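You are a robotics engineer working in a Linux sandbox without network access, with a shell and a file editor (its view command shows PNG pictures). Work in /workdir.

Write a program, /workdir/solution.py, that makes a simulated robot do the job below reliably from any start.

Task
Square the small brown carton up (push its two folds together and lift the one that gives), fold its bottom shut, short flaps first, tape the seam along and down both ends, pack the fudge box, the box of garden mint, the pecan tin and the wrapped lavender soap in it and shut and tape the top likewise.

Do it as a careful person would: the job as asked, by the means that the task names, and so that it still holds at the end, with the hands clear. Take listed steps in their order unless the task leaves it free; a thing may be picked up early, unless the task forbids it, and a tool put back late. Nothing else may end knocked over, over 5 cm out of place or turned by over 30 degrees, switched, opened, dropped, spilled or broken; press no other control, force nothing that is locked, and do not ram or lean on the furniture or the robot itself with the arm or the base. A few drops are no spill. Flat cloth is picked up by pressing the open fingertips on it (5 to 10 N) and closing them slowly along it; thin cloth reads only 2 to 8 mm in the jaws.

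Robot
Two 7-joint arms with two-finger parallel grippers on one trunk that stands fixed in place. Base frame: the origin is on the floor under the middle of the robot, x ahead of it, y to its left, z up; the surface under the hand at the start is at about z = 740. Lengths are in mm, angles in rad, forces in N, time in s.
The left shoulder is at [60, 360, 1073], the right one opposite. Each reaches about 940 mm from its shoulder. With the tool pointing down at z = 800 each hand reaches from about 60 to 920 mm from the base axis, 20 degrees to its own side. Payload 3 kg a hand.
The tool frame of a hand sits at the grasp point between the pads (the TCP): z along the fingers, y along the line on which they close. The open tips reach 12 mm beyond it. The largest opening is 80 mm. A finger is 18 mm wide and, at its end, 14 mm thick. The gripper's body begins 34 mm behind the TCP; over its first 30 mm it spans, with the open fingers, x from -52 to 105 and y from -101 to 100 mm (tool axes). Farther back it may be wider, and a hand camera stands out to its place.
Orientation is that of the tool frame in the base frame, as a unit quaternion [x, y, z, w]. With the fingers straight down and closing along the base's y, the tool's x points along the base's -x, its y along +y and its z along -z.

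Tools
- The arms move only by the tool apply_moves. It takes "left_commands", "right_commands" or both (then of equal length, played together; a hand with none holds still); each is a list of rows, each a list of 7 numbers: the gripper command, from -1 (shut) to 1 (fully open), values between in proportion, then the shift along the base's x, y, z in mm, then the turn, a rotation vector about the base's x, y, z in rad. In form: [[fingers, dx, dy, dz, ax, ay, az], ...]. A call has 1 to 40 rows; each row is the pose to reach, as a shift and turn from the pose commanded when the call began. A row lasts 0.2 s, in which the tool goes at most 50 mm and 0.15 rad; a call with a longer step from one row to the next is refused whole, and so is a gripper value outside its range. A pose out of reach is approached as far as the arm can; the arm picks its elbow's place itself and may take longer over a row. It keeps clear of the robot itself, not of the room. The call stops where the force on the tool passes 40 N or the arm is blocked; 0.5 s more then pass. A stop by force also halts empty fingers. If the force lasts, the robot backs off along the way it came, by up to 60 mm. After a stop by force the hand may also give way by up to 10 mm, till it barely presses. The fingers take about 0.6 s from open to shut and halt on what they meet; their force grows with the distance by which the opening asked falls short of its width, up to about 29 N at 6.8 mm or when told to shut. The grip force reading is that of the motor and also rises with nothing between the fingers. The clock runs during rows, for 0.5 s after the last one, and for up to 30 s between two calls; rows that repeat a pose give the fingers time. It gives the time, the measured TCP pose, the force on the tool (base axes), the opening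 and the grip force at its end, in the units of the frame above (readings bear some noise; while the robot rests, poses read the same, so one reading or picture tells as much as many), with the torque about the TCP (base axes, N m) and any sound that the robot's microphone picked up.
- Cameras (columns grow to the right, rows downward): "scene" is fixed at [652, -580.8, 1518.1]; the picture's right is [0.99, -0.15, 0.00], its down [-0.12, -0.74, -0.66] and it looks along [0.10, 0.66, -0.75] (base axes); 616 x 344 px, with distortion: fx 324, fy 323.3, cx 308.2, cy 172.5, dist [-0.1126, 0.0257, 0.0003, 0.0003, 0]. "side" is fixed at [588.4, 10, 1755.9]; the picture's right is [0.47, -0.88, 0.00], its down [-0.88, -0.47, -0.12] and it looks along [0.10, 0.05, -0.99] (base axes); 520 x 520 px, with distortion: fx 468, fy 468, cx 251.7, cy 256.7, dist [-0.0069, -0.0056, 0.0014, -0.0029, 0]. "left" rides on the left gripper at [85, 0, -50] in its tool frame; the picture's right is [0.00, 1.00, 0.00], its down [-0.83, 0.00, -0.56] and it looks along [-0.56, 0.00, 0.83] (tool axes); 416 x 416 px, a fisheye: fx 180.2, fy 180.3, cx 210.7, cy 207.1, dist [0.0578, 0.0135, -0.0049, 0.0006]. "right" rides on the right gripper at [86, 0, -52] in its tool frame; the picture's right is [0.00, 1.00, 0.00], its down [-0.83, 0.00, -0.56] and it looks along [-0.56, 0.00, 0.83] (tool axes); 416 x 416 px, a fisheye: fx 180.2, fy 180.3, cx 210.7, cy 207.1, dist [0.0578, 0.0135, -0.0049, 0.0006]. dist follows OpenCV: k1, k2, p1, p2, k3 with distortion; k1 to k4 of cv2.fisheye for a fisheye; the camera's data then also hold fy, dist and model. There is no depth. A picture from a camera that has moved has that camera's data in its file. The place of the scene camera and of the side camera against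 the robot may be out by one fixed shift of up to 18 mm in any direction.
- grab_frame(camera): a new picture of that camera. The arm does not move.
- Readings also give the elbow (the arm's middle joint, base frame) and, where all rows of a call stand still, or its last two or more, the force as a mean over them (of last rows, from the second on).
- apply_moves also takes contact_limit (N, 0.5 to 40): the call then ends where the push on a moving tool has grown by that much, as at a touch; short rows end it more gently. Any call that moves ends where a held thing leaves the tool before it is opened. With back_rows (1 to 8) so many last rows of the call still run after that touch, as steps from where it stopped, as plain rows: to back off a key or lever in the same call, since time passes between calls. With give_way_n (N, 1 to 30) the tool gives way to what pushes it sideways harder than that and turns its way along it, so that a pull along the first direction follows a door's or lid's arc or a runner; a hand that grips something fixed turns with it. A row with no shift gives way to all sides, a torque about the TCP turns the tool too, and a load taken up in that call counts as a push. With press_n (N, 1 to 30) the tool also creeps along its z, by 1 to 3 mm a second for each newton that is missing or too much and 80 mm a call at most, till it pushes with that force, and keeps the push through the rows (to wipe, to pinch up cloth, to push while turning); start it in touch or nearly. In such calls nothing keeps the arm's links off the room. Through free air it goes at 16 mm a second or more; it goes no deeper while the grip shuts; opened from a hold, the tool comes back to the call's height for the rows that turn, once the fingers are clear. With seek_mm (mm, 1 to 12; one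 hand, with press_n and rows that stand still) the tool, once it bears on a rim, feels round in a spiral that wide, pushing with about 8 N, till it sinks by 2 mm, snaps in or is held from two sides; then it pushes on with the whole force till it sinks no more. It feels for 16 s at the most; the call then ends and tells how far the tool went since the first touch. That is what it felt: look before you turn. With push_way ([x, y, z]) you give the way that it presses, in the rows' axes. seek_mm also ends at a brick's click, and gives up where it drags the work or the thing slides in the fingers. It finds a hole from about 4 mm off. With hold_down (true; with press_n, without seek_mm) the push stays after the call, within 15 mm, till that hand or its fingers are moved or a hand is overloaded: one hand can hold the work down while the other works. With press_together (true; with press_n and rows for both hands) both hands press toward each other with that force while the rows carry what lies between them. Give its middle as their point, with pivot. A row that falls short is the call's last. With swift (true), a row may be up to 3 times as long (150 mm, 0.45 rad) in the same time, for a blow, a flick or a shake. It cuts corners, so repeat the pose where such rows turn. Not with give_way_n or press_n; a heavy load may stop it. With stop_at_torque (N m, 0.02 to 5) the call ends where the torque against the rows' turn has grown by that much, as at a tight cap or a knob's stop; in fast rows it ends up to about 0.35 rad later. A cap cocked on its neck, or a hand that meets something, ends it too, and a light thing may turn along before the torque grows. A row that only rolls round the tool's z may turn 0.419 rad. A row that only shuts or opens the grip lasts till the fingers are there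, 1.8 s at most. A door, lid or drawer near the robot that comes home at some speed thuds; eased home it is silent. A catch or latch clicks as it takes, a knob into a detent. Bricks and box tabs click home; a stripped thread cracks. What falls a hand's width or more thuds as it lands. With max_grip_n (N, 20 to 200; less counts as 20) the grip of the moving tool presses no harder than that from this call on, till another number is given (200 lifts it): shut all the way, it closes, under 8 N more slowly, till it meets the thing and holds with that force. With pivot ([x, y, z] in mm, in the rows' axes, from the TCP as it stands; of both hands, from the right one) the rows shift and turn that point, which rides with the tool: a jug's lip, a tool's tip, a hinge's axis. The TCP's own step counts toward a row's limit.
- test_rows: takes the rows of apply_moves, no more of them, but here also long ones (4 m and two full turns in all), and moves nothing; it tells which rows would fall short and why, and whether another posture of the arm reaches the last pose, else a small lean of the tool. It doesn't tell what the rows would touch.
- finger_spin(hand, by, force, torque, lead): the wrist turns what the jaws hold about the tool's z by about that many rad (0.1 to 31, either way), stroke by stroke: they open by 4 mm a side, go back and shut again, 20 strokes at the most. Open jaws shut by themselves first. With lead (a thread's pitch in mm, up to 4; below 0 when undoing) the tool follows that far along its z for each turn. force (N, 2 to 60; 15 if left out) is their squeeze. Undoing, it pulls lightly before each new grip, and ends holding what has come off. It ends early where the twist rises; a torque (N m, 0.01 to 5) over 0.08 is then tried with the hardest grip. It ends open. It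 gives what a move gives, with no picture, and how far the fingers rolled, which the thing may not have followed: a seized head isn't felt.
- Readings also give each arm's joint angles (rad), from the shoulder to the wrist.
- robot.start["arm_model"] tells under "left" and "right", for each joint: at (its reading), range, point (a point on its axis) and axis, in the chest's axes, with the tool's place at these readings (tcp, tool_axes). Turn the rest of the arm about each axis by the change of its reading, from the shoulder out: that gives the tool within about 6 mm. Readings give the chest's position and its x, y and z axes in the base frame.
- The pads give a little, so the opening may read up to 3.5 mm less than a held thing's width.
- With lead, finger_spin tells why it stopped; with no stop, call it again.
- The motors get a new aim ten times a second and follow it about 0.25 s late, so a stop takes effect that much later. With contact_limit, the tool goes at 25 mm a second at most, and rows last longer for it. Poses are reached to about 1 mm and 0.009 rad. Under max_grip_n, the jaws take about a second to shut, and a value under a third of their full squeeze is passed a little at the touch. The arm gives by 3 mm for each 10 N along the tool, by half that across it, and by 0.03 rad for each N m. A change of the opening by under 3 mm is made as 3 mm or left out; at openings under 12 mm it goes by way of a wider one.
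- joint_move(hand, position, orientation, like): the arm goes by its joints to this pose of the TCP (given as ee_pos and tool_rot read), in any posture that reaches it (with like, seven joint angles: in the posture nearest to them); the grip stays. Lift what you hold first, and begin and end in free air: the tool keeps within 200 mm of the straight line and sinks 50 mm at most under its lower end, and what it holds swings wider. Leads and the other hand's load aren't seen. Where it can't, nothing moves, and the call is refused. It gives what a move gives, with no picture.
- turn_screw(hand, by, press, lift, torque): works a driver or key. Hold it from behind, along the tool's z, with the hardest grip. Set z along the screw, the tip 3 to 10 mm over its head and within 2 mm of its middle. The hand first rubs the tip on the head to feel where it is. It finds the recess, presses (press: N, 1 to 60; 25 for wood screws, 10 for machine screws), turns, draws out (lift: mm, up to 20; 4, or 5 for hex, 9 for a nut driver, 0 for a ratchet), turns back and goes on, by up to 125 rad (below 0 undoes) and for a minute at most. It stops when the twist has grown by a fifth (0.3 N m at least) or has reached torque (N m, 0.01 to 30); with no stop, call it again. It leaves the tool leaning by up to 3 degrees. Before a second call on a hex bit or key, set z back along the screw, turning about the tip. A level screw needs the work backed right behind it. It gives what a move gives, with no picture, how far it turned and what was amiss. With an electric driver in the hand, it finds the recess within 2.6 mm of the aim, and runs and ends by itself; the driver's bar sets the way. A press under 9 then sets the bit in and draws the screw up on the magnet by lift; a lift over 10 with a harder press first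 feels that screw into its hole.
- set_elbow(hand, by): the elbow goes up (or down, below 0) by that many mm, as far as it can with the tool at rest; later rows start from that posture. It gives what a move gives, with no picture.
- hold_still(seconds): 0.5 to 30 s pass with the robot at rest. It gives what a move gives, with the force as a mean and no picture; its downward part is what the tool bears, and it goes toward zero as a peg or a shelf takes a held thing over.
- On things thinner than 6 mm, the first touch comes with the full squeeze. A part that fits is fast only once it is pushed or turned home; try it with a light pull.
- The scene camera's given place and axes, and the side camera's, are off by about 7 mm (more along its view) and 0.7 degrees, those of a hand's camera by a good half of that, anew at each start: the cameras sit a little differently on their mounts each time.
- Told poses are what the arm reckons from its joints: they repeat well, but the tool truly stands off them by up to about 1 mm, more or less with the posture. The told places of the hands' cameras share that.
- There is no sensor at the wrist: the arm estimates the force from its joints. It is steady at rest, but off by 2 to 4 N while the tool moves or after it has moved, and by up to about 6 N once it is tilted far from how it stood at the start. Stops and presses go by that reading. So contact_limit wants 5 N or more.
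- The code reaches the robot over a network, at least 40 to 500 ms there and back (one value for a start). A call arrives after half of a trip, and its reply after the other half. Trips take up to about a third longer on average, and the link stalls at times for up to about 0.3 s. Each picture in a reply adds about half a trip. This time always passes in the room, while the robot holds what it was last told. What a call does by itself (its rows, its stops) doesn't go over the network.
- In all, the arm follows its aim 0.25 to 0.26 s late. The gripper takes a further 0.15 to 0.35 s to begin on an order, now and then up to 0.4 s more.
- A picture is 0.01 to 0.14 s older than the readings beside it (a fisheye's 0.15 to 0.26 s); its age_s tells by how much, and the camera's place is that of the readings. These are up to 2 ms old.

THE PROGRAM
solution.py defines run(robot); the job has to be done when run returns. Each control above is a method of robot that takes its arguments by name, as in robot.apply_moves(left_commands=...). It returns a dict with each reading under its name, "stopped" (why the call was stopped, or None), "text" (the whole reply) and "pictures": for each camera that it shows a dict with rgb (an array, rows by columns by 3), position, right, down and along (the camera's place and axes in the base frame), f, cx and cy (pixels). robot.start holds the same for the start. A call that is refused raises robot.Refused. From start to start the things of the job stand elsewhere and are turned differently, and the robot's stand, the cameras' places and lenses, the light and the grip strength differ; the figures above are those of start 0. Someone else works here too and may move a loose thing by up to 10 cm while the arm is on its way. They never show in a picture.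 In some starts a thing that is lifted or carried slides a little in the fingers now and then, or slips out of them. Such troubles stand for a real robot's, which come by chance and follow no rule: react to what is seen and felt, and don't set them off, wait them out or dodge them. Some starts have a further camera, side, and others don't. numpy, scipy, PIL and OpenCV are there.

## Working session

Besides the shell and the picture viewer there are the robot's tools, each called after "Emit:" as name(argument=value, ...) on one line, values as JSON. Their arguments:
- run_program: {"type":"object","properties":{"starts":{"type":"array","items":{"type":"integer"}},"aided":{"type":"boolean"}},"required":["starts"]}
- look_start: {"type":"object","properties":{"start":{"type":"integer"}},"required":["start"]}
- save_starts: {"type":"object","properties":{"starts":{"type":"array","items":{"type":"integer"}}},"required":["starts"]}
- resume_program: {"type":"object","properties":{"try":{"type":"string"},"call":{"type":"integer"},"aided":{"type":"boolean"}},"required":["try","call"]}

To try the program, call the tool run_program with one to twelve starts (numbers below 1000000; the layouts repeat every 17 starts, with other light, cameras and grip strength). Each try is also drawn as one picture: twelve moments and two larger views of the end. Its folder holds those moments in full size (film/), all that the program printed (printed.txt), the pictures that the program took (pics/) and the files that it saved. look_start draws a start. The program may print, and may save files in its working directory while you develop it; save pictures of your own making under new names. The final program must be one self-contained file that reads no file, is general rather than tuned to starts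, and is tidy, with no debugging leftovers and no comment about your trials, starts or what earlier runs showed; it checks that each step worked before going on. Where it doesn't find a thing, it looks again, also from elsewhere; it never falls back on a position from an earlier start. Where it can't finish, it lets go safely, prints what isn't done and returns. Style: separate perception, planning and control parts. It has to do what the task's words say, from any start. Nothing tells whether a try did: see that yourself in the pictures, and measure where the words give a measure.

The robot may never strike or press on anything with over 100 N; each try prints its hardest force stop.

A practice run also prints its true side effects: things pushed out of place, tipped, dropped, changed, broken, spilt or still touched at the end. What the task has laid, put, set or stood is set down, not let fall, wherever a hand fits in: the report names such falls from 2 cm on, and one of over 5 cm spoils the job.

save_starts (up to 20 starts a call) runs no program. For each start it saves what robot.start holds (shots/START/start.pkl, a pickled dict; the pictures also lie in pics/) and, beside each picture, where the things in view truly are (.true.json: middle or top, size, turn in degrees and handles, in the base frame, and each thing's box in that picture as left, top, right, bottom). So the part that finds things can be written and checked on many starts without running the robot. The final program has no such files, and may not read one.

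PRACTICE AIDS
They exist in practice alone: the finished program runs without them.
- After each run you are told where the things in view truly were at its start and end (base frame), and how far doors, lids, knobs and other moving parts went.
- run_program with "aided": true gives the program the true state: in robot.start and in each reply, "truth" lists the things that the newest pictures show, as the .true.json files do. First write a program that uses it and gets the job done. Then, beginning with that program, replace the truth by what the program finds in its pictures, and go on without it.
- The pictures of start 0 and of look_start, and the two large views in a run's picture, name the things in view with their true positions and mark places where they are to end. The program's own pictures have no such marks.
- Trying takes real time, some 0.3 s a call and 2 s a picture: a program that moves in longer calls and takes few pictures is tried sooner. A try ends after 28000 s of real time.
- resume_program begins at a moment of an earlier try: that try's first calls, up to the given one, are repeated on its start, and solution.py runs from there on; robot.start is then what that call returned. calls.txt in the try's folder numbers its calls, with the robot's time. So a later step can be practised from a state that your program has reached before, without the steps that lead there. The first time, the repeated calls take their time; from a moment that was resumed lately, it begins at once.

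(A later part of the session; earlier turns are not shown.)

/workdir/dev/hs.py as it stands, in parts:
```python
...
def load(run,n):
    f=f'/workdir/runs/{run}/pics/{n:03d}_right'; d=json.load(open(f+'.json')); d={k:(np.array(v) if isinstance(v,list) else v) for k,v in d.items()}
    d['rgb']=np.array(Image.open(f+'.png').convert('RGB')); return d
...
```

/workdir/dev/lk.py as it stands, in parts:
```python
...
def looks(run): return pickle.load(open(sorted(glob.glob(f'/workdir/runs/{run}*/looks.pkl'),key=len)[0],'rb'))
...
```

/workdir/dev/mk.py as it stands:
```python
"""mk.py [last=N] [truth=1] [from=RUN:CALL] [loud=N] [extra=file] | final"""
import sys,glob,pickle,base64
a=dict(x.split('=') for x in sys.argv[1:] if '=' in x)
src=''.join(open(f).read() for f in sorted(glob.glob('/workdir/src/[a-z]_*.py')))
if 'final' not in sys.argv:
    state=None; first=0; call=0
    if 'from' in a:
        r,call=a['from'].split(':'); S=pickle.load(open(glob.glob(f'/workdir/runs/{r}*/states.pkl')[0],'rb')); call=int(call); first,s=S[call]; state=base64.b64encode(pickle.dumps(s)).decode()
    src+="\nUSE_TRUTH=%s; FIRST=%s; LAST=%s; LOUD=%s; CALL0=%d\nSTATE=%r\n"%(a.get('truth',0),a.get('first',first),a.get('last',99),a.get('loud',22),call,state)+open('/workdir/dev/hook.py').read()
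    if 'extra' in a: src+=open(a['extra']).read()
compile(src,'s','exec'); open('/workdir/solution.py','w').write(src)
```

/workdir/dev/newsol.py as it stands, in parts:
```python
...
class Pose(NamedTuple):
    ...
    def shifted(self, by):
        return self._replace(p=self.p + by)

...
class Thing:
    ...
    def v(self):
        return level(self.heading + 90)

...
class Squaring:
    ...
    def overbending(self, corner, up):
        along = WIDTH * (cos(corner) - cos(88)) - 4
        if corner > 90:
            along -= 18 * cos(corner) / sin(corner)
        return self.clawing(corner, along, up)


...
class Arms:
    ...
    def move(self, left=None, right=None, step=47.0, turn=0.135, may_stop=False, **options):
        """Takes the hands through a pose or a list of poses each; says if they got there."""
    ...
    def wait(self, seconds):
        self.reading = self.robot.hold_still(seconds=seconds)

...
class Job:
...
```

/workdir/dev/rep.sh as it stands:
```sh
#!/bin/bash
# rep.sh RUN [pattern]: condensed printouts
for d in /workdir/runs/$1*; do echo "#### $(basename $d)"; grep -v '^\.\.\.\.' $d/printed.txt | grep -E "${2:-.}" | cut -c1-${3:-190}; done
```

Emit:
run_program(starts=[68,72,73,76,77], aided=true)

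```text
start 68: the program ran to its end; ended at 795 s after 350 calls; force stops 0; side effects: none; picture: runs/104_start68/film.png
truly, at the start (base frame, mm): small brown carton middle [736.0, -52.0, 742.0], turned -93.0 degrees; fudge box middle [739.0, 313.0, 760.0], turned 180.0 degrees; small brown carton inside top [691.0, -50.0, 818.0], turned -93.0 degrees; box of garden mint middle [738.0, 213.0, 764.0], turned 180.0 degrees; pecan tin middle [642.0, 313.0, 763.0], turned 180.0 degrees; wrapped lavender soap middle [641.0, 218.0, 757.0], turned 180.0 degrees; wooden gift tray middle [693.0, 263.0, 745.0], turned 180.0 degrees; small brown carton back bottom flap middle [640.0, -197.0, 751.0], turned to 0.0 degrees (shut 90.0, open 0.0); small brown carton right bottom flap middle [643.0, -228.0, 744.0], turned to -0.0 degrees (shut 90.0, open 0.0); small brown carton back wall middle [729.0, -202.0, 751.0], turned to 178.0 degrees (shut 90.0, open 0.0); small brown carton right wall middle [728.0, -232.0, 744.0], turned to 2.0 degrees (shut 90.0, open 0.0); small brown carton front bottom flap middle [647.0, -48.0, 742.0], turned to 0.0 degrees (shut 90.0, open 0.0); small brown carton left bottom flap middle [652.0, -18.0, 748.0], turned to 0.0 degrees (shut 90.0, open 0.0); lid middle [750.0, 610.0, 1010.0], turned 90.0 degrees; water bottle middle [750.0, 610.0, 906.0], turned 90.0 degrees; small brown carton left wall middle [737.0, -22.0, 748.0], turned to 2.0 degrees (shut 90.0, open 0.0)
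truly, at the end (base frame, mm): small brown carton middle [660.0, -182.0, 792.0], turned 160.0 degrees; fudge box middle [672.0, -138.0, 759.0], turned -110.0 degrees; small brown carton inside top [686.0, -110.0, 748.0], turned 160.0 degrees; box of garden mint middle [696.0, -69.0, 767.0], turned 160.0 degrees; small brown carton left top flap middle [748.0, -134.0, 839.0], turned to 90.1 degrees (shut 90.0, open 0.0); small brown carton front top flap middle [673.0, -146.0, 843.0], turned to 90.3 degrees (shut 90.0, open 0.0); small brown carton left wall middle [784.0, -145.0, 792.0], turned to 87.6 degrees (shut 90.0, open 0.0); small brown carton right top flap middle [619.0, -84.0, 839.0], turned to 90.0 degrees (shut 90.0, open 0.0); small brown carton back top flap middle [694.0, -72.0, 843.0], turned to 90.3 degrees (shut 90.0, open 0.0); small brown carton right wall middle [583.0, -73.0, 792.0], turned to 87.6 degrees (shut 90.0, open 0.0); small brown carton left bottom flap middle [748.0, -134.0, 745.0], turned to 89.7 degrees (shut 90.0, open 0.0); small brown carton back wall middle [707.0, -36.0, 792.0], turned to 92.4 degrees (shut 90.0, open 0.0); small brown carton front bottom flap middle [673.0, -146.0, 742.0], turned to 90.0 degrees (shut 90.0, open 0.0); small brown carton back bottom flap middle [694.0, -72.0, 742.0], turned to 90.0 degrees (shut 90.0, open 0.0); small brown carton right bottom flap middle [619.0, -84.0, 745.0], turned to 89.7 degrees (shut 90.0, open 0.0); blue tape gun middle [785.0, -432.0, 769.0], turned -3.0 degrees
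truly, parts that move: small brown carton back bottom flap turns from 90 (shut) to 0 (open) degrees: 0 at the start, -1.4 to 90.3 on the way, 90 at the end; small brown carton right bottom flap turns from 90 (shut) to 0 (open) degrees: -0 at the start, -0 to 149.8 on the way, 89.7 at the end; small brown carton back wall turns from 90 (shut) to 0 (open) degrees: 178 at the start, 45 to 178 on the way, 92.4 at the end; small brown carton right wall turns from 90 (shut) to 0 (open) degrees: 2 at the start, 2 to 135 on the way, 87.6 at the end; small brown carton front bottom flap turns from 90 (shut) to 0 (open) degrees: 0 at the start, -1.7 to 90.3 on the way, 90 at the end; small brown carton left bottom flap turns from 90 (shut) to 0 (open) degrees: 0 at the start, 0 to 149.3 on the way, 89.7 at the end; small brown carton left wall turns from 90 (shut) to 0 (open) degrees: 2 at the start, 2 to 135 on the way, 87.6 at the end; small brown carton right top flap turns from 90 (shut) to 0 (open) degrees: -0 at the start, -0.8 to 149 on the way, 90 at the end

start 72: the program ran to its end; ended at 1006 s after 489 calls; force stops 0; side effects: none; picture: runs/104_start72/film.png
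truly, at the start (base frame, mm): small brown carton middle [592.0, -70.0, 742.0], turned -62.0 degrees; fudge box middle [626.0, 228.0, 760.0], turned -81.0 degrees; small brown carton inside top [553.0, -91.0, 818.0], turned -62.0 degrees; box of garden mint middle [724.0, 244.0, 764.0], turned -81.0 degrees; pecan tin middle [641.0, 133.0, 763.0], turned -81.0 degrees; wrapped lavender soap middle [735.0, 148.0, 757.0], turned -81.0 degrees; small brown carton back bottom flap middle [585.0, -244.0, 751.0], turned to 0.0 degrees (shut 90.0, open 0.0); small brown carton back wall middle [663.0, -202.0, 751.0], turned to 178.0 degrees (shut 90.0, open 0.0); small brown carton front bottom flap middle [514.0, -112.0, 742.0], turned to 0.0 degrees (shut 90.0, open 0.0); small brown carton left bottom flap middle [503.0, -83.0, 748.0], turned to 0.0 degrees (shut 90.0, open 0.0); small brown carton right bottom flap middle [602.0, -269.0, 744.0], turned to -0.0 degrees (shut 90.0, open 0.0); small brown carton left wall middle [578.0, -43.0, 748.0], turned to 2.0 degrees (shut 90.0, open 0.0); wooden gift tray middle [682.0, 192.0, 745.0], turned -81.0 degrees; lid middle [650.0, 560.0, 1010.0], turned 90.0 degrees; small brown carton back top flap middle [741.0, -160.0, 751.0], turned to 0.0 degrees (shut 90.0, open 0.0); small brown carton front top flap middle [671.0, -28.0, 742.0], turned to 0.0 degrees (shut 90.0, open 0.0)
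truly, at the end (base frame, mm): small brown carton middle [596.0, -202.0, 792.0], turned 159.0 degrees; fudge box middle [609.0, -161.0, 759.0], turned -110.0 degrees; box of garden mint middle [634.0, -91.0, 767.0], turned -20.0 degrees; pecan tin middle [634.0, -90.0, 806.0], turned -4.0 degrees; wrapped lavender soap middle [610.0, -159.0, 788.0], turned -19.0 degrees; small brown carton left top flap middle [684.0, -155.0, 839.0], turned to 90.1 degrees (shut 90.0, open 0.0); small brown carton right top flap middle [557.0, -104.0, 839.0], turned to 90.0 degrees (shut 90.0, open 0.0); small brown carton front top flap middle [610.0, -167.0, 843.0], turned to 90.3 degrees (shut 90.0, open 0.0); small brown carton left wall middle [720.0, -167.0, 792.0], turned to 87.5 degrees (shut 90.0, open 0.0); small brown carton back top flap middle [631.0, -92.0, 843.0], turned to 90.3 degrees (shut 90.0, open 0.0); small brown carton right wall middle [521.0, -91.0, 792.0], turned to 87.5 degrees (shut 90.0, open 0.0); small brown carton back wall middle [645.0, -57.0, 792.0], turned to 92.5 degrees (shut 90.0, open 0.0); small brown carton left bottom flap middle [684.0, -155.0, 745.0], turned to 89.7 degrees (shut 90.0, open 0.0); small brown carton front bottom flap middle [610.0, -167.0, 742.0], turned to 90.0 degrees (shut 90.0, open 0.0); small brown carton back bottom flap middle [631.0, -92.0, 742.0], turned to 90.0 degrees (shut 90.0, open 0.0); carton leaflet middle [995.0, -192.0, 873.0], turned -94.0 degrees
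truly, parts that move: small brown carton back bottom flap turns from 90 (shut) to 0 (open) degrees: 0 at the start, -1.6 to 90.3 on the way, 90 at the end; small brown carton back wall turns from 90 (shut) to 0 (open) degrees: 178 at the start, 45 to 178 on the way, 92.5 at the end; small brown carton front bottom flap turns from 90 (shut) to 0 (open) degrees: 0 at the start, -3.3 to 90.3 on the way, 90 at the end; small brown carton left bottom flap turns from 90 (shut) to 0 (open) degrees: 0 at the start, 0 to 149.4 on the way, 89.7 at the end; small brown carton right bottom flap turns from 90 (shut) to 0 (open) degrees: -0 at the start, -0 to 150.2 on the way, 89.7 at the end; small brown carton left wall turns from 90 (shut) to 0 (open) degrees: 2 at the start, 2 to 135 on the way, 87.5 at the end; small brown carton back top flap turns from 90 (shut) to 0 (open) degrees: 0 at the start, -122 to 90.3 on the way, 90.3 at the end; small brown carton front top flap turns from 90 (shut) to 0 (open) degrees: 0 at the start, -122.6 to 90.3 on the way, 90.3 at the end

start 73: the program ran to its end; ended at 887 s after 358 calls; force stops 0; side effects: none; picture: runs/104_start73/film.png
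truly, at the start (base frame, mm): small brown carton middle [612.0, -3.0, 742.0], turned -59.0 degrees; fudge box middle [712.0, 317.0, 760.0], turned 138.0 degrees; small brown carton inside top [573.0, -26.0, 818.0], turned -59.0 degrees; box of garden mint middle [644.0, 243.0, 764.0], turned 138.0 degrees; pecan tin middle [640.0, 382.0, 763.0], turned 138.0 degrees; wrapped lavender soap middle [576.0, 312.0, 757.0], turned 138.0 degrees; wooden gift tray middle [645.0, 310.0, 745.0], turned 138.0 degrees; small brown carton left bottom flap middle [523.0, -20.0, 748.0], turned to 0.0 degrees (shut 90.0, open 0.0); lid middle [650.0, 660.0, 1010.0], turned 90.0 degrees; small brown carton front bottom flap middle [535.0, -48.0, 742.0], turned to 0.0 degrees (shut 90.0, open 0.0); small brown carton left wall middle [596.0, 23.0, 748.0], turned to 2.0 degrees (shut 90.0, open 0.0); water bottle middle [650.0, 660.0, 906.0], turned 90.0 degrees; small brown carton back bottom flap middle [612.0, -177.0, 751.0], turned to 0.0 degrees (shut 90.0, open 0.0); small brown carton right bottom flap middle [631.0, -201.0, 744.0], turned to -0.0 degrees (shut 90.0, open 0.0); small brown carton back wall middle [688.0, -131.0, 751.0], turned to 178.0 degrees (shut 90.0, open 0.0); small brown carton left top flap middle [669.0, 67.0, 748.0], turned to 0.0 degrees (shut 90.0, open 0.0)
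truly, at the end (base frame, mm): small brown carton middle [597.0, -155.0, 792.0], turned 159.0 degrees; fudge box middle [611.0, -110.0, 759.0], turned 69.0 degrees; box of garden mint middle [636.0, -46.0, 767.0], turned 159.0 degrees; pecan tin middle [636.0, -45.0, 806.0], turned -171.0 degrees; wrapped lavender soap middle [611.0, -112.0, 788.0], turned 160.0 degrees; small brown carton left top flap middle [686.0, -107.0, 839.0], turned to 90.1 degrees (shut 90.0, open 0.0); small brown carton right top flap middle [558.0, -56.0, 839.0], turned to 90.1 degrees (shut 90.0, open 0.0); small brown carton front top flap middle [611.0, -119.0, 843.0], turned to 90.3 degrees (shut 90.0, open 0.0); small brown carton left wall middle [722.0, -119.0, 792.0], turned to 87.7 degrees (shut 90.0, open 0.0); small brown carton back top flap middle [633.0, -45.0, 843.0], turned to 90.3 degrees (shut 90.0, open 0.0); small brown carton right wall middle [522.0, -44.0, 792.0], turned to 87.7 degrees (shut 90.0, open 0.0); small brown carton back wall middle [646.0, -9.0, 792.0], turned to 92.3 degrees (shut 90.0, open 0.0); small brown carton left bottom flap middle [686.0, -107.0, 745.0], turned to 89.7 degrees (shut 90.0, open 0.0); blue tape gun middle [702.0, -349.0, 769.0], turned 4.0 degrees; small brown carton front bottom flap middle [611.0, -119.0, 742.0], turned to 90.0 degrees (shut 90.0, open 0.0); small brown carton back bottom flap middle [633.0, -45.0, 742.0], turned to 90.0 degrees (shut 90.0, open 0.0)
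truly, parts that move: small brown carton left bottom flap turns from 90 (shut) to 0 (open) degrees: 0 at the start, 0 to 149.8 on the way, 89.7 at the end; small brown carton front bottom flap turns from 90 (shut) to 0 (open) degrees: 0 at the start, -6.7 to 90.3 on the way, 90 at the end; small brown carton left wall turns from 90 (shut) to 0 (open) degrees: 2 at the start, 2 to 135 on the way, 87.7 at the end; small brown carton back bottom flap turns from 90 (shut) to 0 (open) degrees: 0 at the start, -6.6 to 90.4 on the way, 90 at the end; small brown carton right bottom flap turns from 90 (shut) to 0 (open) degrees: -0 at the start, -0 to 150.2 on the way, 89.7 at the end; small brown carton back wall turns from 90 (shut) to 0 (open) degrees: 178 at the start, 45 to 178 on the way, 92.3 at the end; small brown carton left top flap turns from 90 (shut) to 0 (open) degrees: 0 at the start, -0.2 to 149.1 on the way, 90.1 at the end; small brown carton front top flap turns from 90 (shut) to 0 (open) degrees: 0 at the start, -123 to 90.3 on the way, 90.3 at the end

start 76: the program ran to its end; ended at 830 s after 392 calls; force stops 0; side effects: none; picture: runs/104_start76/film.png
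truly, at the start (base frame, mm): small brown carton middle [624.0, -102.0, 742.0], turned -88.0 degrees; fudge box middle [643.0, 136.0, 760.0], turned 53.0 degrees; small brown carton inside top [579.0, -103.0, 818.0], turned -88.0 degrees; box of garden mint middle [564.0, 197.0, 764.0], turned 53.0 degrees; pecan tin middle [702.0, 213.0, 763.0], turned 53.0 degrees; wrapped lavender soap middle [626.0, 271.0, 757.0], turned 53.0 degrees; small brown carton back bottom flap middle [539.0, -254.0, 751.0], turned to 0.0 degrees (shut 90.0, open 0.0); wooden gift tray middle [631.0, 202.0, 745.0], turned 53.0 degrees; small brown carton front bottom flap middle [535.0, -104.0, 742.0], turned to 0.0 degrees (shut 90.0, open 0.0); small brown carton left bottom flap middle [538.0, -74.0, 748.0], turned to 0.0 degrees (shut 90.0, open 0.0); small brown carton back wall middle [628.0, -251.0, 751.0], turned to 178.0 degrees (shut 90.0, open 0.0); small brown carton left wall middle [623.0, -71.0, 748.0], turned to 2.0 degrees (shut 90.0, open 0.0); lid middle [650.0, 560.0, 1010.0], turned 90.0 degrees; small brown carton back top flap middle [716.0, -249.0, 751.0], turned to 0.0 degrees (shut 90.0, open 0.0); water bottle middle [650.0, 560.0, 906.0], turned 90.0 degrees; small brown carton front top flap middle [712.0, -99.0, 742.0], turned to 0.0 degrees (shut 90.0, open 0.0)
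truly, at the end (base frame, mm): small brown carton middle [599.0, -203.0, 792.0], turned 159.0 degrees; fudge box middle [613.0, -159.0, 759.0], turned 69.0 degrees; small brown carton inside top [627.0, -131.0, 748.0], turned 159.0 degrees; box of garden mint middle [640.0, -90.0, 767.0], turned -21.0 degrees; pecan tin middle [639.0, -92.0, 806.0], turned 119.0 degrees; wrapped lavender soap middle [614.0, -157.0, 788.0], turned -21.0 degrees; small brown carton left top flap middle [687.0, -156.0, 839.0], turned to 90.1 degrees (shut 90.0, open 0.0); small brown carton right top flap middle [560.0, -104.0, 839.0], turned to 90.1 degrees (shut 90.0, open 0.0); small brown carton front top flap middle [613.0, -167.0, 843.0], turned to 90.3 degrees (shut 90.0, open 0.0); small brown carton back top flap middle [635.0, -93.0, 843.0], turned to 90.3 degrees (shut 90.0, open 0.0); small brown carton left wall middle [724.0, -168.0, 792.0], turned to 87.5 degrees (shut 90.0, open 0.0); small brown carton right wall middle [524.0, -92.0, 792.0], turned to 87.5 degrees (shut 90.0, open 0.0); small brown carton back wall middle [648.0, -57.0, 792.0], turned to 92.5 degrees (shut 90.0, open 0.0); small brown carton left bottom flap middle [687.0, -156.0, 745.0], turned to 89.7 degrees (shut 90.0, open 0.0); small brown carton front bottom flap middle [613.0, -167.0, 742.0], turned to 90.0 degrees (shut 90.0, open 0.0); small brown carton back bottom flap middle [635.0, -93.0, 742.0], turned to 90.0 degrees (shut 90.0, open 0.0)
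truly, parts that move: small brown carton back bottom flap turns from 90 (shut) to 0 (open) degrees: 0 at the start, -3.9 to 90.3 on the way, 90 at the end; small brown carton front bottom flap turns from 90 (shut) to 0 (open) degrees: 0 at the start, -4 to 90.3 on the way, 90 at the end; small brown carton left bottom flap turns from 90 (shut) to 0 (open) degrees: 0 at the start, 0 to 150.3 on the way, 89.7 at the end; small brown carton back wall turns from 90 (shut) to 0 (open) degrees: 178 at the start, 45 to 178 on the way, 92.5 at the end; small brown carton left wall turns from 90 (shut) to 0 (open) degrees: 2 at the start, 2 to 135 on the way, 87.5 at the end; small brown carton back top flap turns from 90 (shut) to 0 (open) degrees: 0 at the start, -122.5 to 90.3 on the way, 90.3 at the end; small brown carton front top flap turns from 90 (shut) to 0 (open) degrees: 0 at the start, -121.8 to 90.3 on the way, 90.3 at the end; small brown carton left top flap turns from 90 (shut) to 0 (open) degrees: 0 at the start, -0.1 to 149.1 on the way, 90.1 at the end

start 77: the program ran to its end; ended at 801 s after 374 calls; force stops 1, the hardest at 40 N; side effects: none; picture: runs/104_start77/film.png
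truly, at the start (base frame, mm): fudge box middle [717.0, 283.0, 760.0], turned 157.0 degrees; small brown carton inside top [643.0, -39.0, 818.0], turned -103.0 degrees; box of garden mint middle [678.0, 191.0, 764.0], turned 157.0 degrees; pecan tin middle [628.0, 321.0, 763.0], turned 157.0 degrees; wrapped lavender soap middle [591.0, 234.0, 757.0], turned 157.0 degrees; lid middle [700.0, 610.0, 1010.0], turned 90.0 degrees; small brown carton back bottom flap middle [566.0, -174.0, 751.0], turned to 0.0 degrees (shut 90.0, open 0.0); water bottle middle [700.0, 610.0, 906.0], turned 90.0 degrees; small brown carton back wall middle [652.0, -195.0, 751.0], turned to 178.0 degrees (shut 90.0, open 0.0); small brown carton right wall middle [645.0, -224.0, 744.0], turned to 2.0 degrees (shut 90.0, open 0.0); wooden gift tray middle [656.0, 255.0, 745.0], turned 157.0 degrees; small brown carton front bottom flap middle [600.0, -28.0, 742.0], turned to 0.0 degrees (shut 90.0, open 0.0); fish oil capsule middle [420.0, 613.0, 810.0], turned 2.0 degrees; small brown carton left bottom flap middle [611.0, 0.0, 748.0], turned to 0.0 degrees (shut 90.0, open 0.0); fish oil capsule middle [420.0, 633.0, 810.0], turned 2.0 degrees; pill dish middle [420.0, 630.0, 810.0], turned 0.0 degrees
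truly, at the end (base frame, mm): small brown carton middle [610.0, -183.0, 792.0], turned 160.0 degrees; fudge box middle [622.0, -139.0, 759.0], turned 70.0 degrees; small brown carton inside top [637.0, -111.0, 748.0], turned 160.0 degrees; box of garden mint middle [646.0, -73.0, 767.0], turned 159.0 degrees; pecan tin middle [647.0, -74.0, 806.0], turned -145.0 degrees; wrapped lavender soap middle [622.0, -140.0, 788.0], turned 159.0 degrees; small brown carton left top flap middle [697.0, -135.0, 839.0], turned to 90.0 degrees (shut 90.0, open 0.0); small brown carton right top flap middle [570.0, -85.0, 839.0], turned to 90.1 degrees (shut 90.0, open 0.0); small brown carton front top flap middle [623.0, -147.0, 843.0], turned to 90.3 degrees (shut 90.0, open 0.0); small brown carton left wall middle [734.0, -147.0, 792.0], turned to 87.5 degrees (shut 90.0, open 0.0); small brown carton back top flap middle [644.0, -72.0, 843.0], turned to 90.3 degrees (shut 90.0, open 0.0); small brown carton right wall middle [533.0, -73.0, 792.0], turned to 87.5 degrees (shut 90.0, open 0.0); small brown carton back wall middle [657.0, -37.0, 792.0], turned to 92.5 degrees (shut 90.0, open 0.0); small brown carton left bottom flap middle [698.0, -135.0, 745.0], turned to 89.7 degrees (shut 90.0, open 0.0); small brown carton front bottom flap middle [623.0, -147.0, 742.0], turned to 90.0 degrees (shut 90.0, open 0.0); small brown carton back bottom flap middle [644.0, -72.0, 742.0], turned to 90.0 degrees (shut 90.0, open 0.0)
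truly, parts that move: small brown carton back bottom flap turns from 90 (shut) to 0 (open) degrees: 0 at the start, -7.4 to 90.4 on the way, 90 at the end; small brown carton back wall turns from 90 (shut) to 0 (open) degrees: 178 at the start, 45 to 178 on the way, 92.5 at the end; small brown carton right wall turns from 90 (shut) to 0 (open) degrees: 2 at the start, 2 to 135 on the way, 87.5 at the end; small brown carton front bottom flap turns from 90 (shut) to 0 (open) degrees: 0 at the start, -6.3 to 90.3 on the way, 90 at the end; small brown carton left bottom flap turns from 90 (shut) to 0 (open) degrees: 0 at the start, 0 to 148.1 on the way, 89.7 at the end; small brown carton right top flap turns from 90 (shut) to 0 (open) degrees: -0 at the start, -0.8 to 149 on the way, 90.1 at the end; small brown carton back top flap turns from 90 (shut) to 0 (open) degrees: 0 at the start, -122.7 to 90.3 on the way, 90.3 at the end; small brown carton left wall turns from 90 (shut) to 0 (open) degrees: 2 at the start, 2 to 135 on the way, 87.5 at the end
```

```bash
cd /workdir; dev/rep.sh 104 'FAIL|anew|TAPE|== end|Trace|Error|stopped|thud|None|slide|reach|HANDLE' 170; grep -H -o "carton leaflet middle [^;]*" runs/10[34]*/*.txt | head
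```

```text
#### 104_start68
  HANDLE #97 0.009 29022 [324, 323]
  HANDLE #99 0.002 29022 [324, 327]
  TAPE #128 [1.0, 1.0, 1.0] laps(683,-108,-20) c88 F[99, 99, 90, 90] a0.79
  HANDLE #317 0.011 28864 [325, 323]
  HANDLE #319 0.002 28864 [325, 327]
  TAPE #350 [1.0, 1.0, 1.0] ight(683,-109,-21) c93 F[90, 89, 90, 90] a0.77
== end #350 t795
#### 104_start72
  HANDLE #96 0.009 24949 [318, 318]
    #97 tape_seam:1865 F[-1  1 10][ 3  1 -2] w80.0,0.0 stopped in row 8 (right hand): the held thing left the tool; the commanded pose is now the heard: thud
Starting the step anew: stopped in row 8 (right hand): the held thing left the tool; the commanded pose is now the measured one.
    #102 locate:1581 F[ 0 -1  0][ 2  1 -1] w80.0,80.0  right hand out of reach, approached as far as the arm can: row 7 (row 7: joint 7 at its end (1 is at the shoul
    #115 come_down_on:1947 F[ 1 -1  1][0 2 0] w80.0,0.0 stopped in row 4 (right hand): the force on the tool changed by as much as was asked; the 
  gun #123 None err None ([747.0, -447.0, 789.0], [676.0, 903.0], 90)
  TAPE #167 [0.0, 0.0, 0.0] laps(622,-133,-21) c86 F[101, 97, 90, 90] a0.70
    #183 tape_seam:1862 F[0 1 8][ 1  2 -1] w80.0,0.0 stopped in row 16 (right hand): the held thing left the tool; the commanded pose is now th
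Starting the step anew: stopped in row 16 (right hand): the held thing left the tool; the commanded pose is now the measured one.
  TAPE #217 [0.0, 0.0, 0.0] laps(622,-134,-20) c86 F[101, 97, 90, 90] a0.70
  HANDLE #233 0.011 25284 [318, 319]
  HANDLE #235 0.003 25284 [318, 319]
  TAPE #265 [1.0, 1.0, 1.0] laps(623,-131,-20) c86 F[101, 97, 90, 90] a0.78
  HANDLE #457 0.005 25525 [318, 319]
  HANDLE #459 0.001 25525 [318, 319]
  TAPE #489 [1.0, 1.0, 1.0] ight(621,-130,-21) c91 F[91, 90, 90, 90] a0.73
== end #489 t1006
#### 104_start73
  HANDLE #103 0.011 23756 [315, 315]
  HANDLE #105 0.003 23756 [315, 315]
  TAPE #135 [1.0, 1.0, 1.0] laps(622,-79,-20) c89 F[98, 97, 89, 89] a0.72
  HANDLE #326 0.011 24179 [318, 317]
  HANDLE #328 0.002 24179 [318, 316]
  TAPE #358 [1.0, 1.0, 1.0] ight(621,-83,-22) c93 F[89, 89, 90, 90] a0.66
== end #358 t886
#### 104_start76
  HANDLE #96 0.008 23339 [315, 315]
  HANDLE #98 0.003 23339 [315, 315]
  TAPE #128 [1.0, 1.0, 1.0] laps(628,-133,-20) c88 F[90, 90, 89, 89] a0.75
    #316 tape_seam:1862 F[-2  0  8][ 2 -2 -2] w79.6,0.0 stopped in row 8 (right hand): the held thing left the tool; the commanded pose is now the
Starting the step anew: stopped in row 8 (right hand): the held thing left the tool; the commanded pose is now the measured one.
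  TAPE #344 [0.0, 0.0, 0.12] ight(623,-130,-22) c93 F[89, 88, 90, 90] a0.50
  HANDLE #360 0.009 23511 [314, 314]
  HANDLE #362 0.001 23511 [314, 315]
  TAPE #392 [1.0, 1.0, 1.0] ight(624,-130,-22) c94 F[89, 88, 89, 89] a0.68
== end #392 t829
#### 104_start77
    #65 fold_short_flaps:1788 F[ 2 -1  4][0 0 4] w0.0,0.0 stopped in row 24 (right hand): the force on the tool passed its limit at 40 N (the readin
Starting the step anew: stopped in row 24 (right hand): the force on the tool passed its limit at 40 N (the readings are from after the stop); the commanded pose is now t
  HANDLE #115 0.015 24855 [321, 321]
  HANDLE #117 0.003 24855 [321, 320]
  TAPE #151 [1.0, 1.0, 1.0] laps(630,-106,-20) c88 F[101, 99, 89, 89] a0.76
  HANDLE #342 0.015 23568 [315, 314]
  HANDLE #344 0.002 23568 [315, 314]
  TAPE #374 [1.0, 1.0, 1.0] ight(633,-110,-21) c94 F[89, 88, 90, 90] a0.78
== end #374 t800
```

View /workdir/runs/104_start72/film.png

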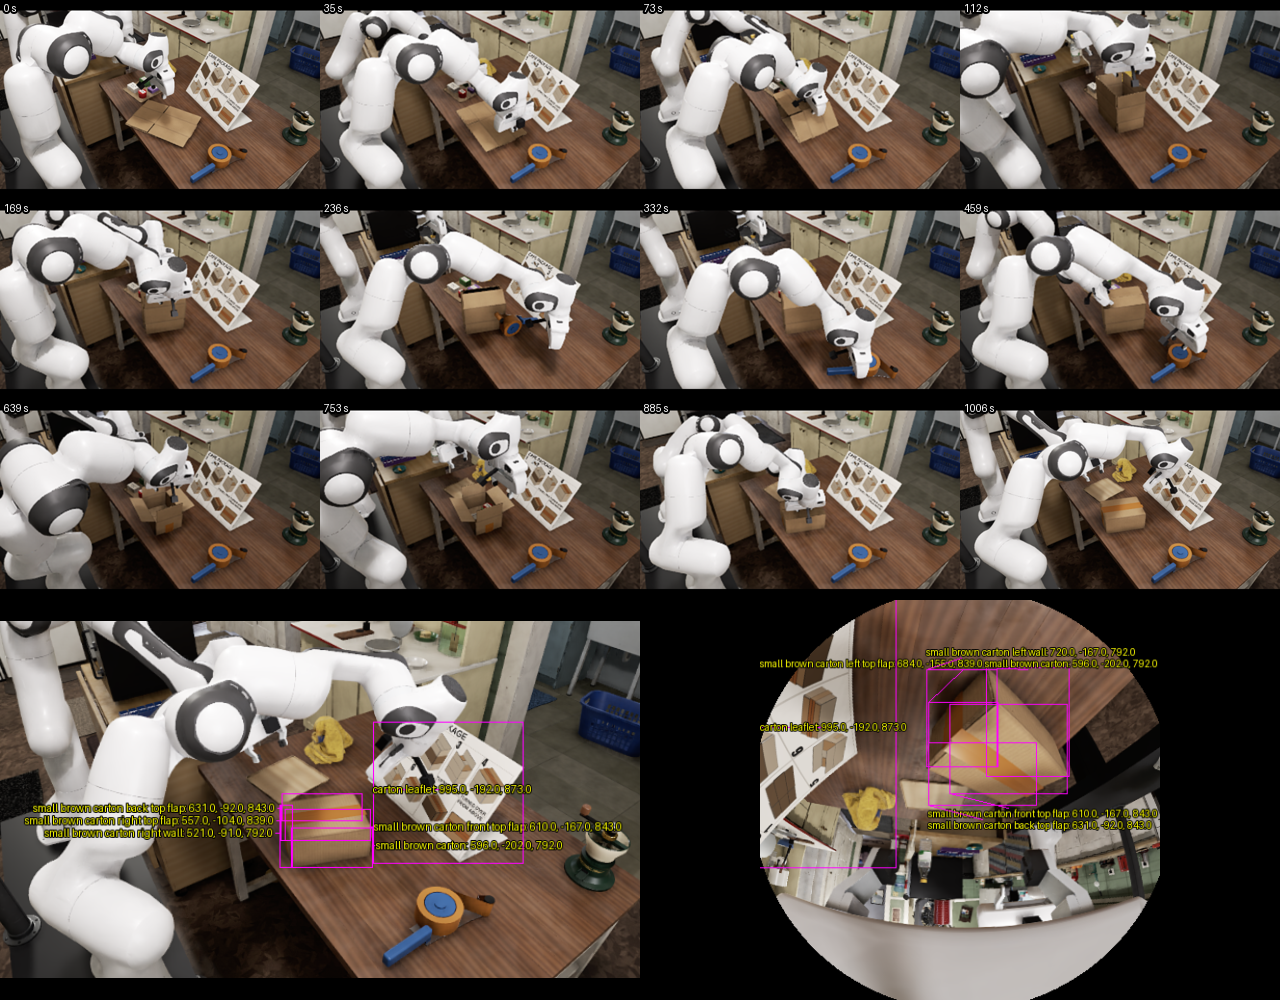

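```bash
cd /workdir; grep -v '^\.\.\.\.' runs/104_start77/printed.txt | sed -n '/== 2/,/== 4/p' | cut -c1-200; echo; grep -v '^\.\.\.\.' runs/104_start73/printed.txt | sed -n '/== 2/,/== 4/p' | cut -c1-200; echo; grep -H "fold_short_flaps" runs/09[46]*/printed.txt runs/104*/printed.txt | cut -c1-150; ls shots | tr '\n' ' '; python - <<'E'
import json,glob
for s in range(17):
    for f in glob.glob(f'/workdir/shots/{s}/**/*scene*.true.json',recursive=True):
        d=json.load(open(f)); d=d if isinstance(d,list) else d.get('things',d)
        for t in d:
            if 'leaflet' in t['name']: print(s,t['centre'],t['yaw'],t.get('size'))
E
```

```text
== 2 standing the carton up #41 t90
    #43 jm tip_up right [0.8, -0.1, -0.8, 2.2, 0.4, 0.9, -1.4] -> [ 0.7 -0.2  0.   2.7 -2.1  1.2  1. ] 
  look #52 t114 laps(631,-102,-91) c73 F[-2, 3, 1, 1] a0.77 | true laps(632,-104,-90) c73 F[0, 0, 0, 0] 2.0s
  look #63 t138 laps(627,-111,-90) c75 F[-3, 3, 1, 1] a0.78 | true laps(629,-113,-90) c75 F[0, 0, 0, 0] 1.0s
== 3 folding the bottom shut #63 t138
    #65 fold_short_flaps:1788 F[ 2 -1  4][0 0 4] w0.0,0.0 stopped in row 24 (right hand): the force on the tool passed its limit at 40 N (the readin
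Starting the step anew: stopped in row 24 (right hand): the force on the tool passed its limit at 40 N (the readings are from after the stop); the commanded pose is now the measured one.
  look #71 t157 laps(630,-95,-85) c86 F[45, 60, -7, -6] a0.73 | true laps(632,-95,-85) c86 F[44, 60, -7, -6] 4.4s
    #73 fold_short_flaps:1788 F[  2 -11   5][-3 15 20] w0.0,0.0 
  look #78 t187 laps(631,-89,-85) c87 F[101, 99, -6, -6] a0.69 | true laps(632,-90,-85) c87 F[102, 101, -7, -6] 0.9s
  look #88 t208 laps(628,-109,-21) c87 F[101, 99, -6, -6] a0.73 | true laps(629,-111,-20) c87 F[95, 94, -7, -4] 0.7s
  look #95 t229 laps(629,-108,-21) c87 F[101, 98, 53, 50] a0.73 | true laps(629,-109,-20) c87 F[93, 90, 52, 52] 0.6s
== 4 taping the bottom #95 t229

== 2 standing the carton up #40 t100
    #42 jm tip_up right [0.5, -0.1, -0.3, 2.2, 0.5, 0.8, -1.3] -> [ 0.8 -0.1  0.   2.6 -2.1  1.2  1. ] 
  look #51 t126 laps(622,-104,-91) c75 F[0, 2, 1, 1] a0.79 | true laps(623,-105,-90) c75 F[0, 0, 0, 0] 2.0s
== 3 folding the bottom shut #52 t131
  look #59 t159 laps(624,-103,-86) c86 F[101, 54, -6, -6] a0.69 | true laps(624,-104,-85) c87 F[102, 101, -7, -7] 1.1s
  look #66 t188 laps(622,-103,-88) c88 F[98, 98, -6, -7] a0.76 | true laps(622,-102,-88) c87 F[100, 100, -6, -7] 1.0s
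  look #76 t213 laps(620,-79,-21) c87 F[98, 97, -6, -4] a0.82 | true laps(621,-80,-20) c87 F[93, 93, -6, -4] 0.7s
  look #83 t236 laps(621,-80,-21) c86 F[98, 97, 52, 50] a0.74 | true laps(621,-80,-20) c87 F[91, 91, 49, 50] 0.7s
== 4 taping the bottom #83 t236

runs/104_start77/printed.txt:    #65 fold_short_flaps:1788 F[ 2 -1  4][0 0 4] w0.0,0.0 stopped in row 24 (right hand): the force on the tool passed it
runs/104_start77/printed.txt:    #73 fold_short_flaps:1788 F[  2 -11   5][-3 15 20] w0.0,0.0 
0 1 10 11 12 13 14 15 16 2 3 4 5 6 7 8 9 
```

```bash
cd /workdir; for d in runs/094* runs/096* runs/104*; do echo -n "$(basename $d): "; grep -v '^\.\.\.\.' $d/printed.txt | sed -n '/== 1 /,/== 4 /p' | grep -E "look|^==" | sed -E 's/^== ([0-9]).*/|/; s/.*true (....)\([^)]*\) c([0-9]+).*/\2/' | tr '\n' ' '; echo; done; python - <<'E'
import json,glob
fs=glob.glob('/workdir/shots/4/**/*.true.json',recursive=True); print(fs)
for s in range(17):
    seen=None
    for f in glob.glob(f'/workdir/shots/{s}/**/*.true.json',recursive=True):
        d=json.load(open(f))
        if isinstance(d,dict): d=next(v for v in d.values() if isinstance(v,list) and v and isinstance(v[0],dict))
        for t in d:
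            if 'leaflet' in t['name']: seen=t
    print(s,seen and (seen['centre'],seen['yaw'],seen.get('size')))
E
```

```text
094_start51: | 2 80 | 78 | 87 87 87 | 
094_start52: | 2 80 | 78 | 87 87 88 | 
094_start53: | 2 80 | 77 | 87 87 87 | 
094_start54: | 2 80 | 76 | 87 87 87 | 
094_start55: | 2 81 | 76 | 87 87 87 | 
094_start57: | 2 80 | 75 | 87 87 87 | 
094_start58: | 2 80 | 78 | 87 87 87 87 | 
094_start63: | 2 80 | 78 | 87 87 88 | 
096_start56: | 2 80 | 74 | 87 87 87 | 
096_start59: | 2 81 | 77 | 87 87 87 | 
096_start60: | 2 80 | 76 | 87 87 87 | 
096_start61: | 2 80 | 76 | 87 87 87 | 
096_start62: | 2 80 | 78 | 87 87 87 | 
096_start64: | 2 80 | 76 | 87 87 87 | 
096_start65: | 80 | 77 | 87 87 87 | 
096_start66: | 2 80 | 75 | 87 87 87 | 
096_start67: | 2 2 80 | 76 | 87 87 87 | 
104_start68: | 2 80 | 78 | 87 87 87 | 
104_start72: | 2 79 | 77 | 87 87 87 | 
104_start73: | 2 80 | 75 | 87 87 87 87 | 
104_start76: | 2 80 | 76 | 87 87 87 | 
104_start77: | 2 79 | 73 75 | 86 87 87 87 | 
['/workdir/shots/4/pics/000_side.true.json', '/workdir/shots/4/pics/000_scene.true.json', '/workdir/shots/4/pics/000_right.true.json', '/workdir/shots/4/pics/000_left.true.json']
0 None
1 None
2 None
3 None
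4 None
5 None
6 None
7 None
8 None
9 None
10 None
11 None
12 None
13 None
14 None
15 None
16 None
```

```bash
cd /workdir/dev; cat > lf.py <<'E'
import pickle,glob,sys,numpy as np
for r in sorted(sum((glob.glob(f'/workdir/runs/{a}*') for a in sys.argv[1:]),[])):
    try: L=pickle.load(open(r+'/looks.pkl','rb'))
    except Exception: continue
    seen={}
    for l in L:
        for n,t in l['T'].items():
            if n.startswith('small brown') or n in('blue tape gun','fudge box','box of garden mint','pecan tin','wrapped lavender soap'): continue
            p=(*map(round,t['centre'][:2]),round(t.get('yaw',0))); s=seen.setdefault(n,[])
            if not s or np.abs(np.subtract(p,s[-1][1])).max()>1: s.append((l['n'],p))
    print(r.split('/')[-1],{n:s for n,s in seen.items() if len(s)>1 or 'leaflet' in n})
E
python lf.py 094 096 104 | cut -c1-260
cat > x5.py <<'E'

def overbend(self, plan):
    arms = self.arms
    corners, heights = (100, 110, 120, 130, 136), (-10, -10, -8, -6, -6)
    arms.move(right=list(map(plan.overbending, corners, heights)), step=6)
    arms.wait(12)
    arms.move(right=[plan.overbending(corner, 1).shifted(plan.u * 5)
                     for corner in (125, 110, 95, 85)], step=6)
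    arms.move(right=arms.aim['right'].shifted(Z * 90 + plan.u * 10))
Job.overbend=overbend
E
cd ..; python dev/mk.py last=3 extra=dev/x5.py loud=15
```

```text
094_start51 {'fish oil capsule': [(12, (470, 613, 2)), (222, (470, 633, 2))]}
094_start52 {}
094_start53 {'carton leaflet': [(116, (1020, -149, -95))]}
094_start54 {}
094_start55 {'carton leaflet': [(12, (984, -193, -96))]}
094_start57 {}
094_start58 {}
094_start63 {}
096_start56 {}
096_start59 {'carton leaflet': [(128, (985, -99, -76))]}
096_start60 {'carton leaflet': [(12, (1033, -90, -84))]}
096_start61 {}
096_start62 {'carton leaflet': [(108, (1015, -170, -91))]}
096_start64 {'carton leaflet': [(114, (1018, -216, -93))]}
096_start65 {}
096_start66 {'carton leaflet': [(12, (1020, -8, -107))]}
096_start67 {}
104_start68 {}
104_start72 {'carton leaflet': [(112, (989, -192, -95)), (130, (995, -192, -94))]}
104_start73 {}
104_start76 {}
104_start77 {}
```

Emit:
run_program(starts=[73,77], aided=true)

```text
start 73: the program ran to its end; ended at 218 s after 77 calls; force stops 0; side effects: none; picture: runs/105_start73/film.png
truly, at the start (base frame, mm): small brown carton middle [612.0, -3.0, 742.0], turned -59.0 degrees; fudge box middle [712.0, 317.0, 760.0], turned 138.0 degrees; small brown carton inside top [573.0, -26.0, 818.0], turned -59.0 degrees; box of garden mint middle [644.0, 243.0, 764.0], turned 138.0 degrees; pecan tin middle [640.0, 382.0, 763.0], turned 138.0 degrees; wrapped lavender soap middle [576.0, 312.0, 757.0], turned 138.0 degrees; wooden gift tray middle [645.0, 310.0, 745.0], turned 138.0 degrees; small brown carton left bottom flap middle [523.0, -20.0, 748.0], turned to 0.0 degrees (shut 90.0, open 0.0); lid middle [650.0, 660.0, 1010.0], turned 90.0 degrees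; small brown carton front bottom flap middle [535.0, -48.0, 742.0], turned to 0.0 degrees (shut 90.0, open 0.0); small brown carton left wall middle [596.0, 23.0, 748.0], turned to 2.0 degrees (shut 90.0, open 0.0); water bottle middle [650.0, 660.0, 906.0], turned 90.0 degrees; small brown carton back bottom flap middle [612.0, -177.0, 751.0], turned to 0.0 degrees (shut 90.0, open 0.0); small brown carton right bottom flap middle [631.0, -201.0, 744.0], turned to -0.0 degrees (shut 90.0, open 0.0); small brown carton back wall middle [688.0, -131.0, 751.0], turned to 178.0 degrees (shut 90.0, open 0.0); small brown carton left top flap middle [669.0, 67.0, 748.0], turned to 0.0 degrees (shut 90.0, open 0.0)
truly, at the end (base frame, mm): small brown carton middle [589.0, -153.0, 866.0], turned -20.0 degrees; fudge box middle [712.0, 317.0, 760.0], turned 138.0 degrees; box of garden mint middle [644.0, 243.0, 764.0], turned 138.0 degrees; pecan tin middle [640.0, 382.0, 763.0], turned 138.0 degrees; wrapped lavender soap middle [576.0, 312.0, 757.0], turned 138.0 degrees; small brown carton front bottom flap middle [599.0, -125.0, 942.0], turned to 50.2 degrees (shut 90.0, open 0.0); small brown carton back bottom flap middle [638.0, -38.0, 942.0], turned to 50.0 degrees (shut 90.0, open 0.0); small brown carton left bottom flap middle [554.0, -60.0, 913.0], turned to 90.1 degrees (shut 90.0, open 0.0); small brown carton right bottom flap middle [684.0, -104.0, 913.0], turned to 90.4 degrees (shut 90.0, open 0.0); small brown carton back wall middle [648.0, -11.0, 866.0], turned to 92.6 degrees (shut 90.0, open 0.0); small brown carton left wall middle [519.0, -45.0, 866.0], turned to 87.4 degrees (shut 90.0, open 0.0); small brown carton front top flap middle [589.0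, -152.0, 778.0], turned to 1.0 degrees (shut 90.0, open 0.0); small brown carton left top flap middle [519.0, -45.0, 782.0], turned to 0.0 degrees (shut 90.0, open 0.0); small brown carton back top flap middle [648.0, -11.0, 778.0], turned to 0.2 degrees (shut 90.0, open 0.0); small brown carton right top flap middle [719.0, -119.0, 782.0], turned to 0.5 degrees (shut 90.0, open 0.0); blue tape gun middle [696.0, -342.0, 769.0], turned 7.0 degrees
truly, parts that move: small brown carton left bottom flap turns from 90 (shut) to 0 (open) degrees: 0 at the start, 0 to 148.8 on the way, 90.1 at the end; small brown carton front bottom flap turns from 90 (shut) to 0 (open) degrees: 0 at the start, -1.4 to 87.4 on the way, 50.2 at the end; small brown carton left wall turns from 90 (shut) to 0 (open) degrees: 2 at the start, 2 to 135 on the way, 87.4 at the end; small brown carton back bottom flap turns from 90 (shut) to 0 (open) degrees: 0 at the start, -1.4 to 87.2 on the way, 50 at the end; small brown carton right bottom flap turns from 90 (shut) to 0 (open) degrees: -0 at the start, -0 to 149.4 on the way, 90.4 at the end; small brown carton back wall turns from 90 (shut) to 0 (open) degrees: 178 at the start, 45 to 178 on the way, 92.6 at the end; small brown carton left top flap turns from 90 (shut) to 0 (open) degrees: 0 at the start, 0 to 0 on the way, 0 at the end; small brown carton front top flap turns from 90 (shut) to 0 (open) degrees: 0 at the start, -0.2 to 1.6 on the way, 1 at the end

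start 77: the program ran to its end; ended at 199 s after 78 calls; force stops 0; side effects: none; picture: runs/105_start77/film.png
truly, at the start (base frame, mm): fudge box middle [717.0, 283.0, 760.0], turned 157.0 degrees; small brown carton inside top [643.0, -39.0, 818.0], turned -103.0 degrees; box of garden mint middle [678.0, 191.0, 764.0], turned 157.0 degrees; pecan tin middle [628.0, 321.0, 763.0], turned 157.0 degrees; wrapped lavender soap middle [591.0, 234.0, 757.0], turned 157.0 degrees; lid middle [700.0, 610.0, 1010.0], turned 90.0 degrees; small brown carton back bottom flap middle [566.0, -174.0, 751.0], turned to 0.0 degrees (shut 90.0, open 0.0); water bottle middle [700.0, 610.0, 906.0], turned 90.0 degrees; small brown carton back wall middle [652.0, -195.0, 751.0], turned to 178.0 degrees (shut 90.0, open 0.0); small brown carton right wall middle [645.0, -224.0, 744.0], turned to 2.0 degrees (shut 90.0, open 0.0); wooden gift tray middle [656.0, 255.0, 745.0], turned 157.0 degrees; small brown carton front bottom flap middle [600.0, -28.0, 742.0], turned to 0.0 degrees (shut 90.0, open 0.0); fish oil capsule middle [420.0, 613.0, 810.0], turned 2.0 degrees; small brown carton left bottom flap middle [611.0, 0.0, 748.0], turned to 0.0 degrees (shut 90.0, open 0.0); fish oil capsule middle [420.0, 633.0, 810.0], turned 2.0 degrees; pill dish middle [420.0, 630.0, 810.0], turned 0.0 degrees
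truly, at the end (base frame, mm): small brown carton middle [601.0, -180.0, 866.0], turned -20.0 degrees; fudge box middle [717.0, 283.0, 760.0], turned 157.0 degrees; small brown carton inside top [628.0, -108.0, 911.0], turned -20.0 degrees; box of garden mint middle [678.0, 191.0, 764.0], turned 157.0 degrees; pecan tin middle [628.0, 321.0, 763.0], turned 157.0 degrees; wrapped lavender soap middle [591.0, 234.0, 757.0], turned 157.0 degrees; small brown carton front bottom flap middle [611.0, -153.0, 942.0], turned to 50.1 degrees (shut 90.0, open 0.0); small brown carton back bottom flap middle [650.0, -66.0, 941.0], turned to 50.5 degrees (shut 90.0, open 0.0); small brown carton left bottom flap middle [566.0, -87.0, 913.0], turned to 90.4 degrees (shut 90.0, open 0.0); small brown carton right bottom flap middle [696.0, -132.0, 913.0], turned to 90.4 degrees (shut 90.0, open 0.0); small brown carton back wall middle [661.0, -38.0, 866.0], turned to 92.6 degrees (shut 90.0, open 0.0); small brown carton left wall middle [531.0, -72.0, 866.0], turned to 87.4 degrees (shut 90.0, open 0.0); small brown carton right wall middle [731.0, -146.0, 866.0], turned to 87.4 degrees (shut 90.0, open 0.0); small brown carton front top flap middle [601.0, -180.0, 778.0], turned to 0.4 degrees (shut 90.0, open 0.0); small brown carton left top flap middle [531.0, -72.0, 782.0], turned to 0.0 degrees (shut 90.0, open 0.0); small brown carton back top flap middle [660.0, -39.0, 778.0], turned to 1.2 degrees (shut 90.0, open 0.0)
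truly, parts that move: small brown carton back bottom flap turns from 90 (shut) to 0 (open) degrees: 0 at the start, -1.5 to 88.5 on the way, 50.5 at the end; small brown carton back wall turns from 90 (shut) to 0 (open) degrees: 178 at the start, 45 to 178 on the way, 92.6 at the end; small brown carton right wall turns from 90 (shut) to 0 (open) degrees: 2 at the start, 2 to 135 on the way, 87.4 at the end; small brown carton front bottom flap turns from 90 (shut) to 0 (open) degrees: 0 at the start, -1.5 to 87.7 on the way, 50.1 at the end; small brown carton left bottom flap turns from 90 (shut) to 0 (open) degrees: 0 at the start, 0 to 149.4 on the way, 90.4 at the end; small brown carton right top flap turns from 90 (shut) to 0 (open) degrees: -0 at the start, -0 to -0 on the way, 0 at the end; small brown carton back top flap turns from 90 (shut) to 0 (open) degrees: 0 at the start, 0 to 1.2 on the way, 1.2 at the end; small brown carton left wall turns from 90 (shut) to 0 (open) degrees: 2 at the start, 2 to 135 on the way, 87.4 at the end
```

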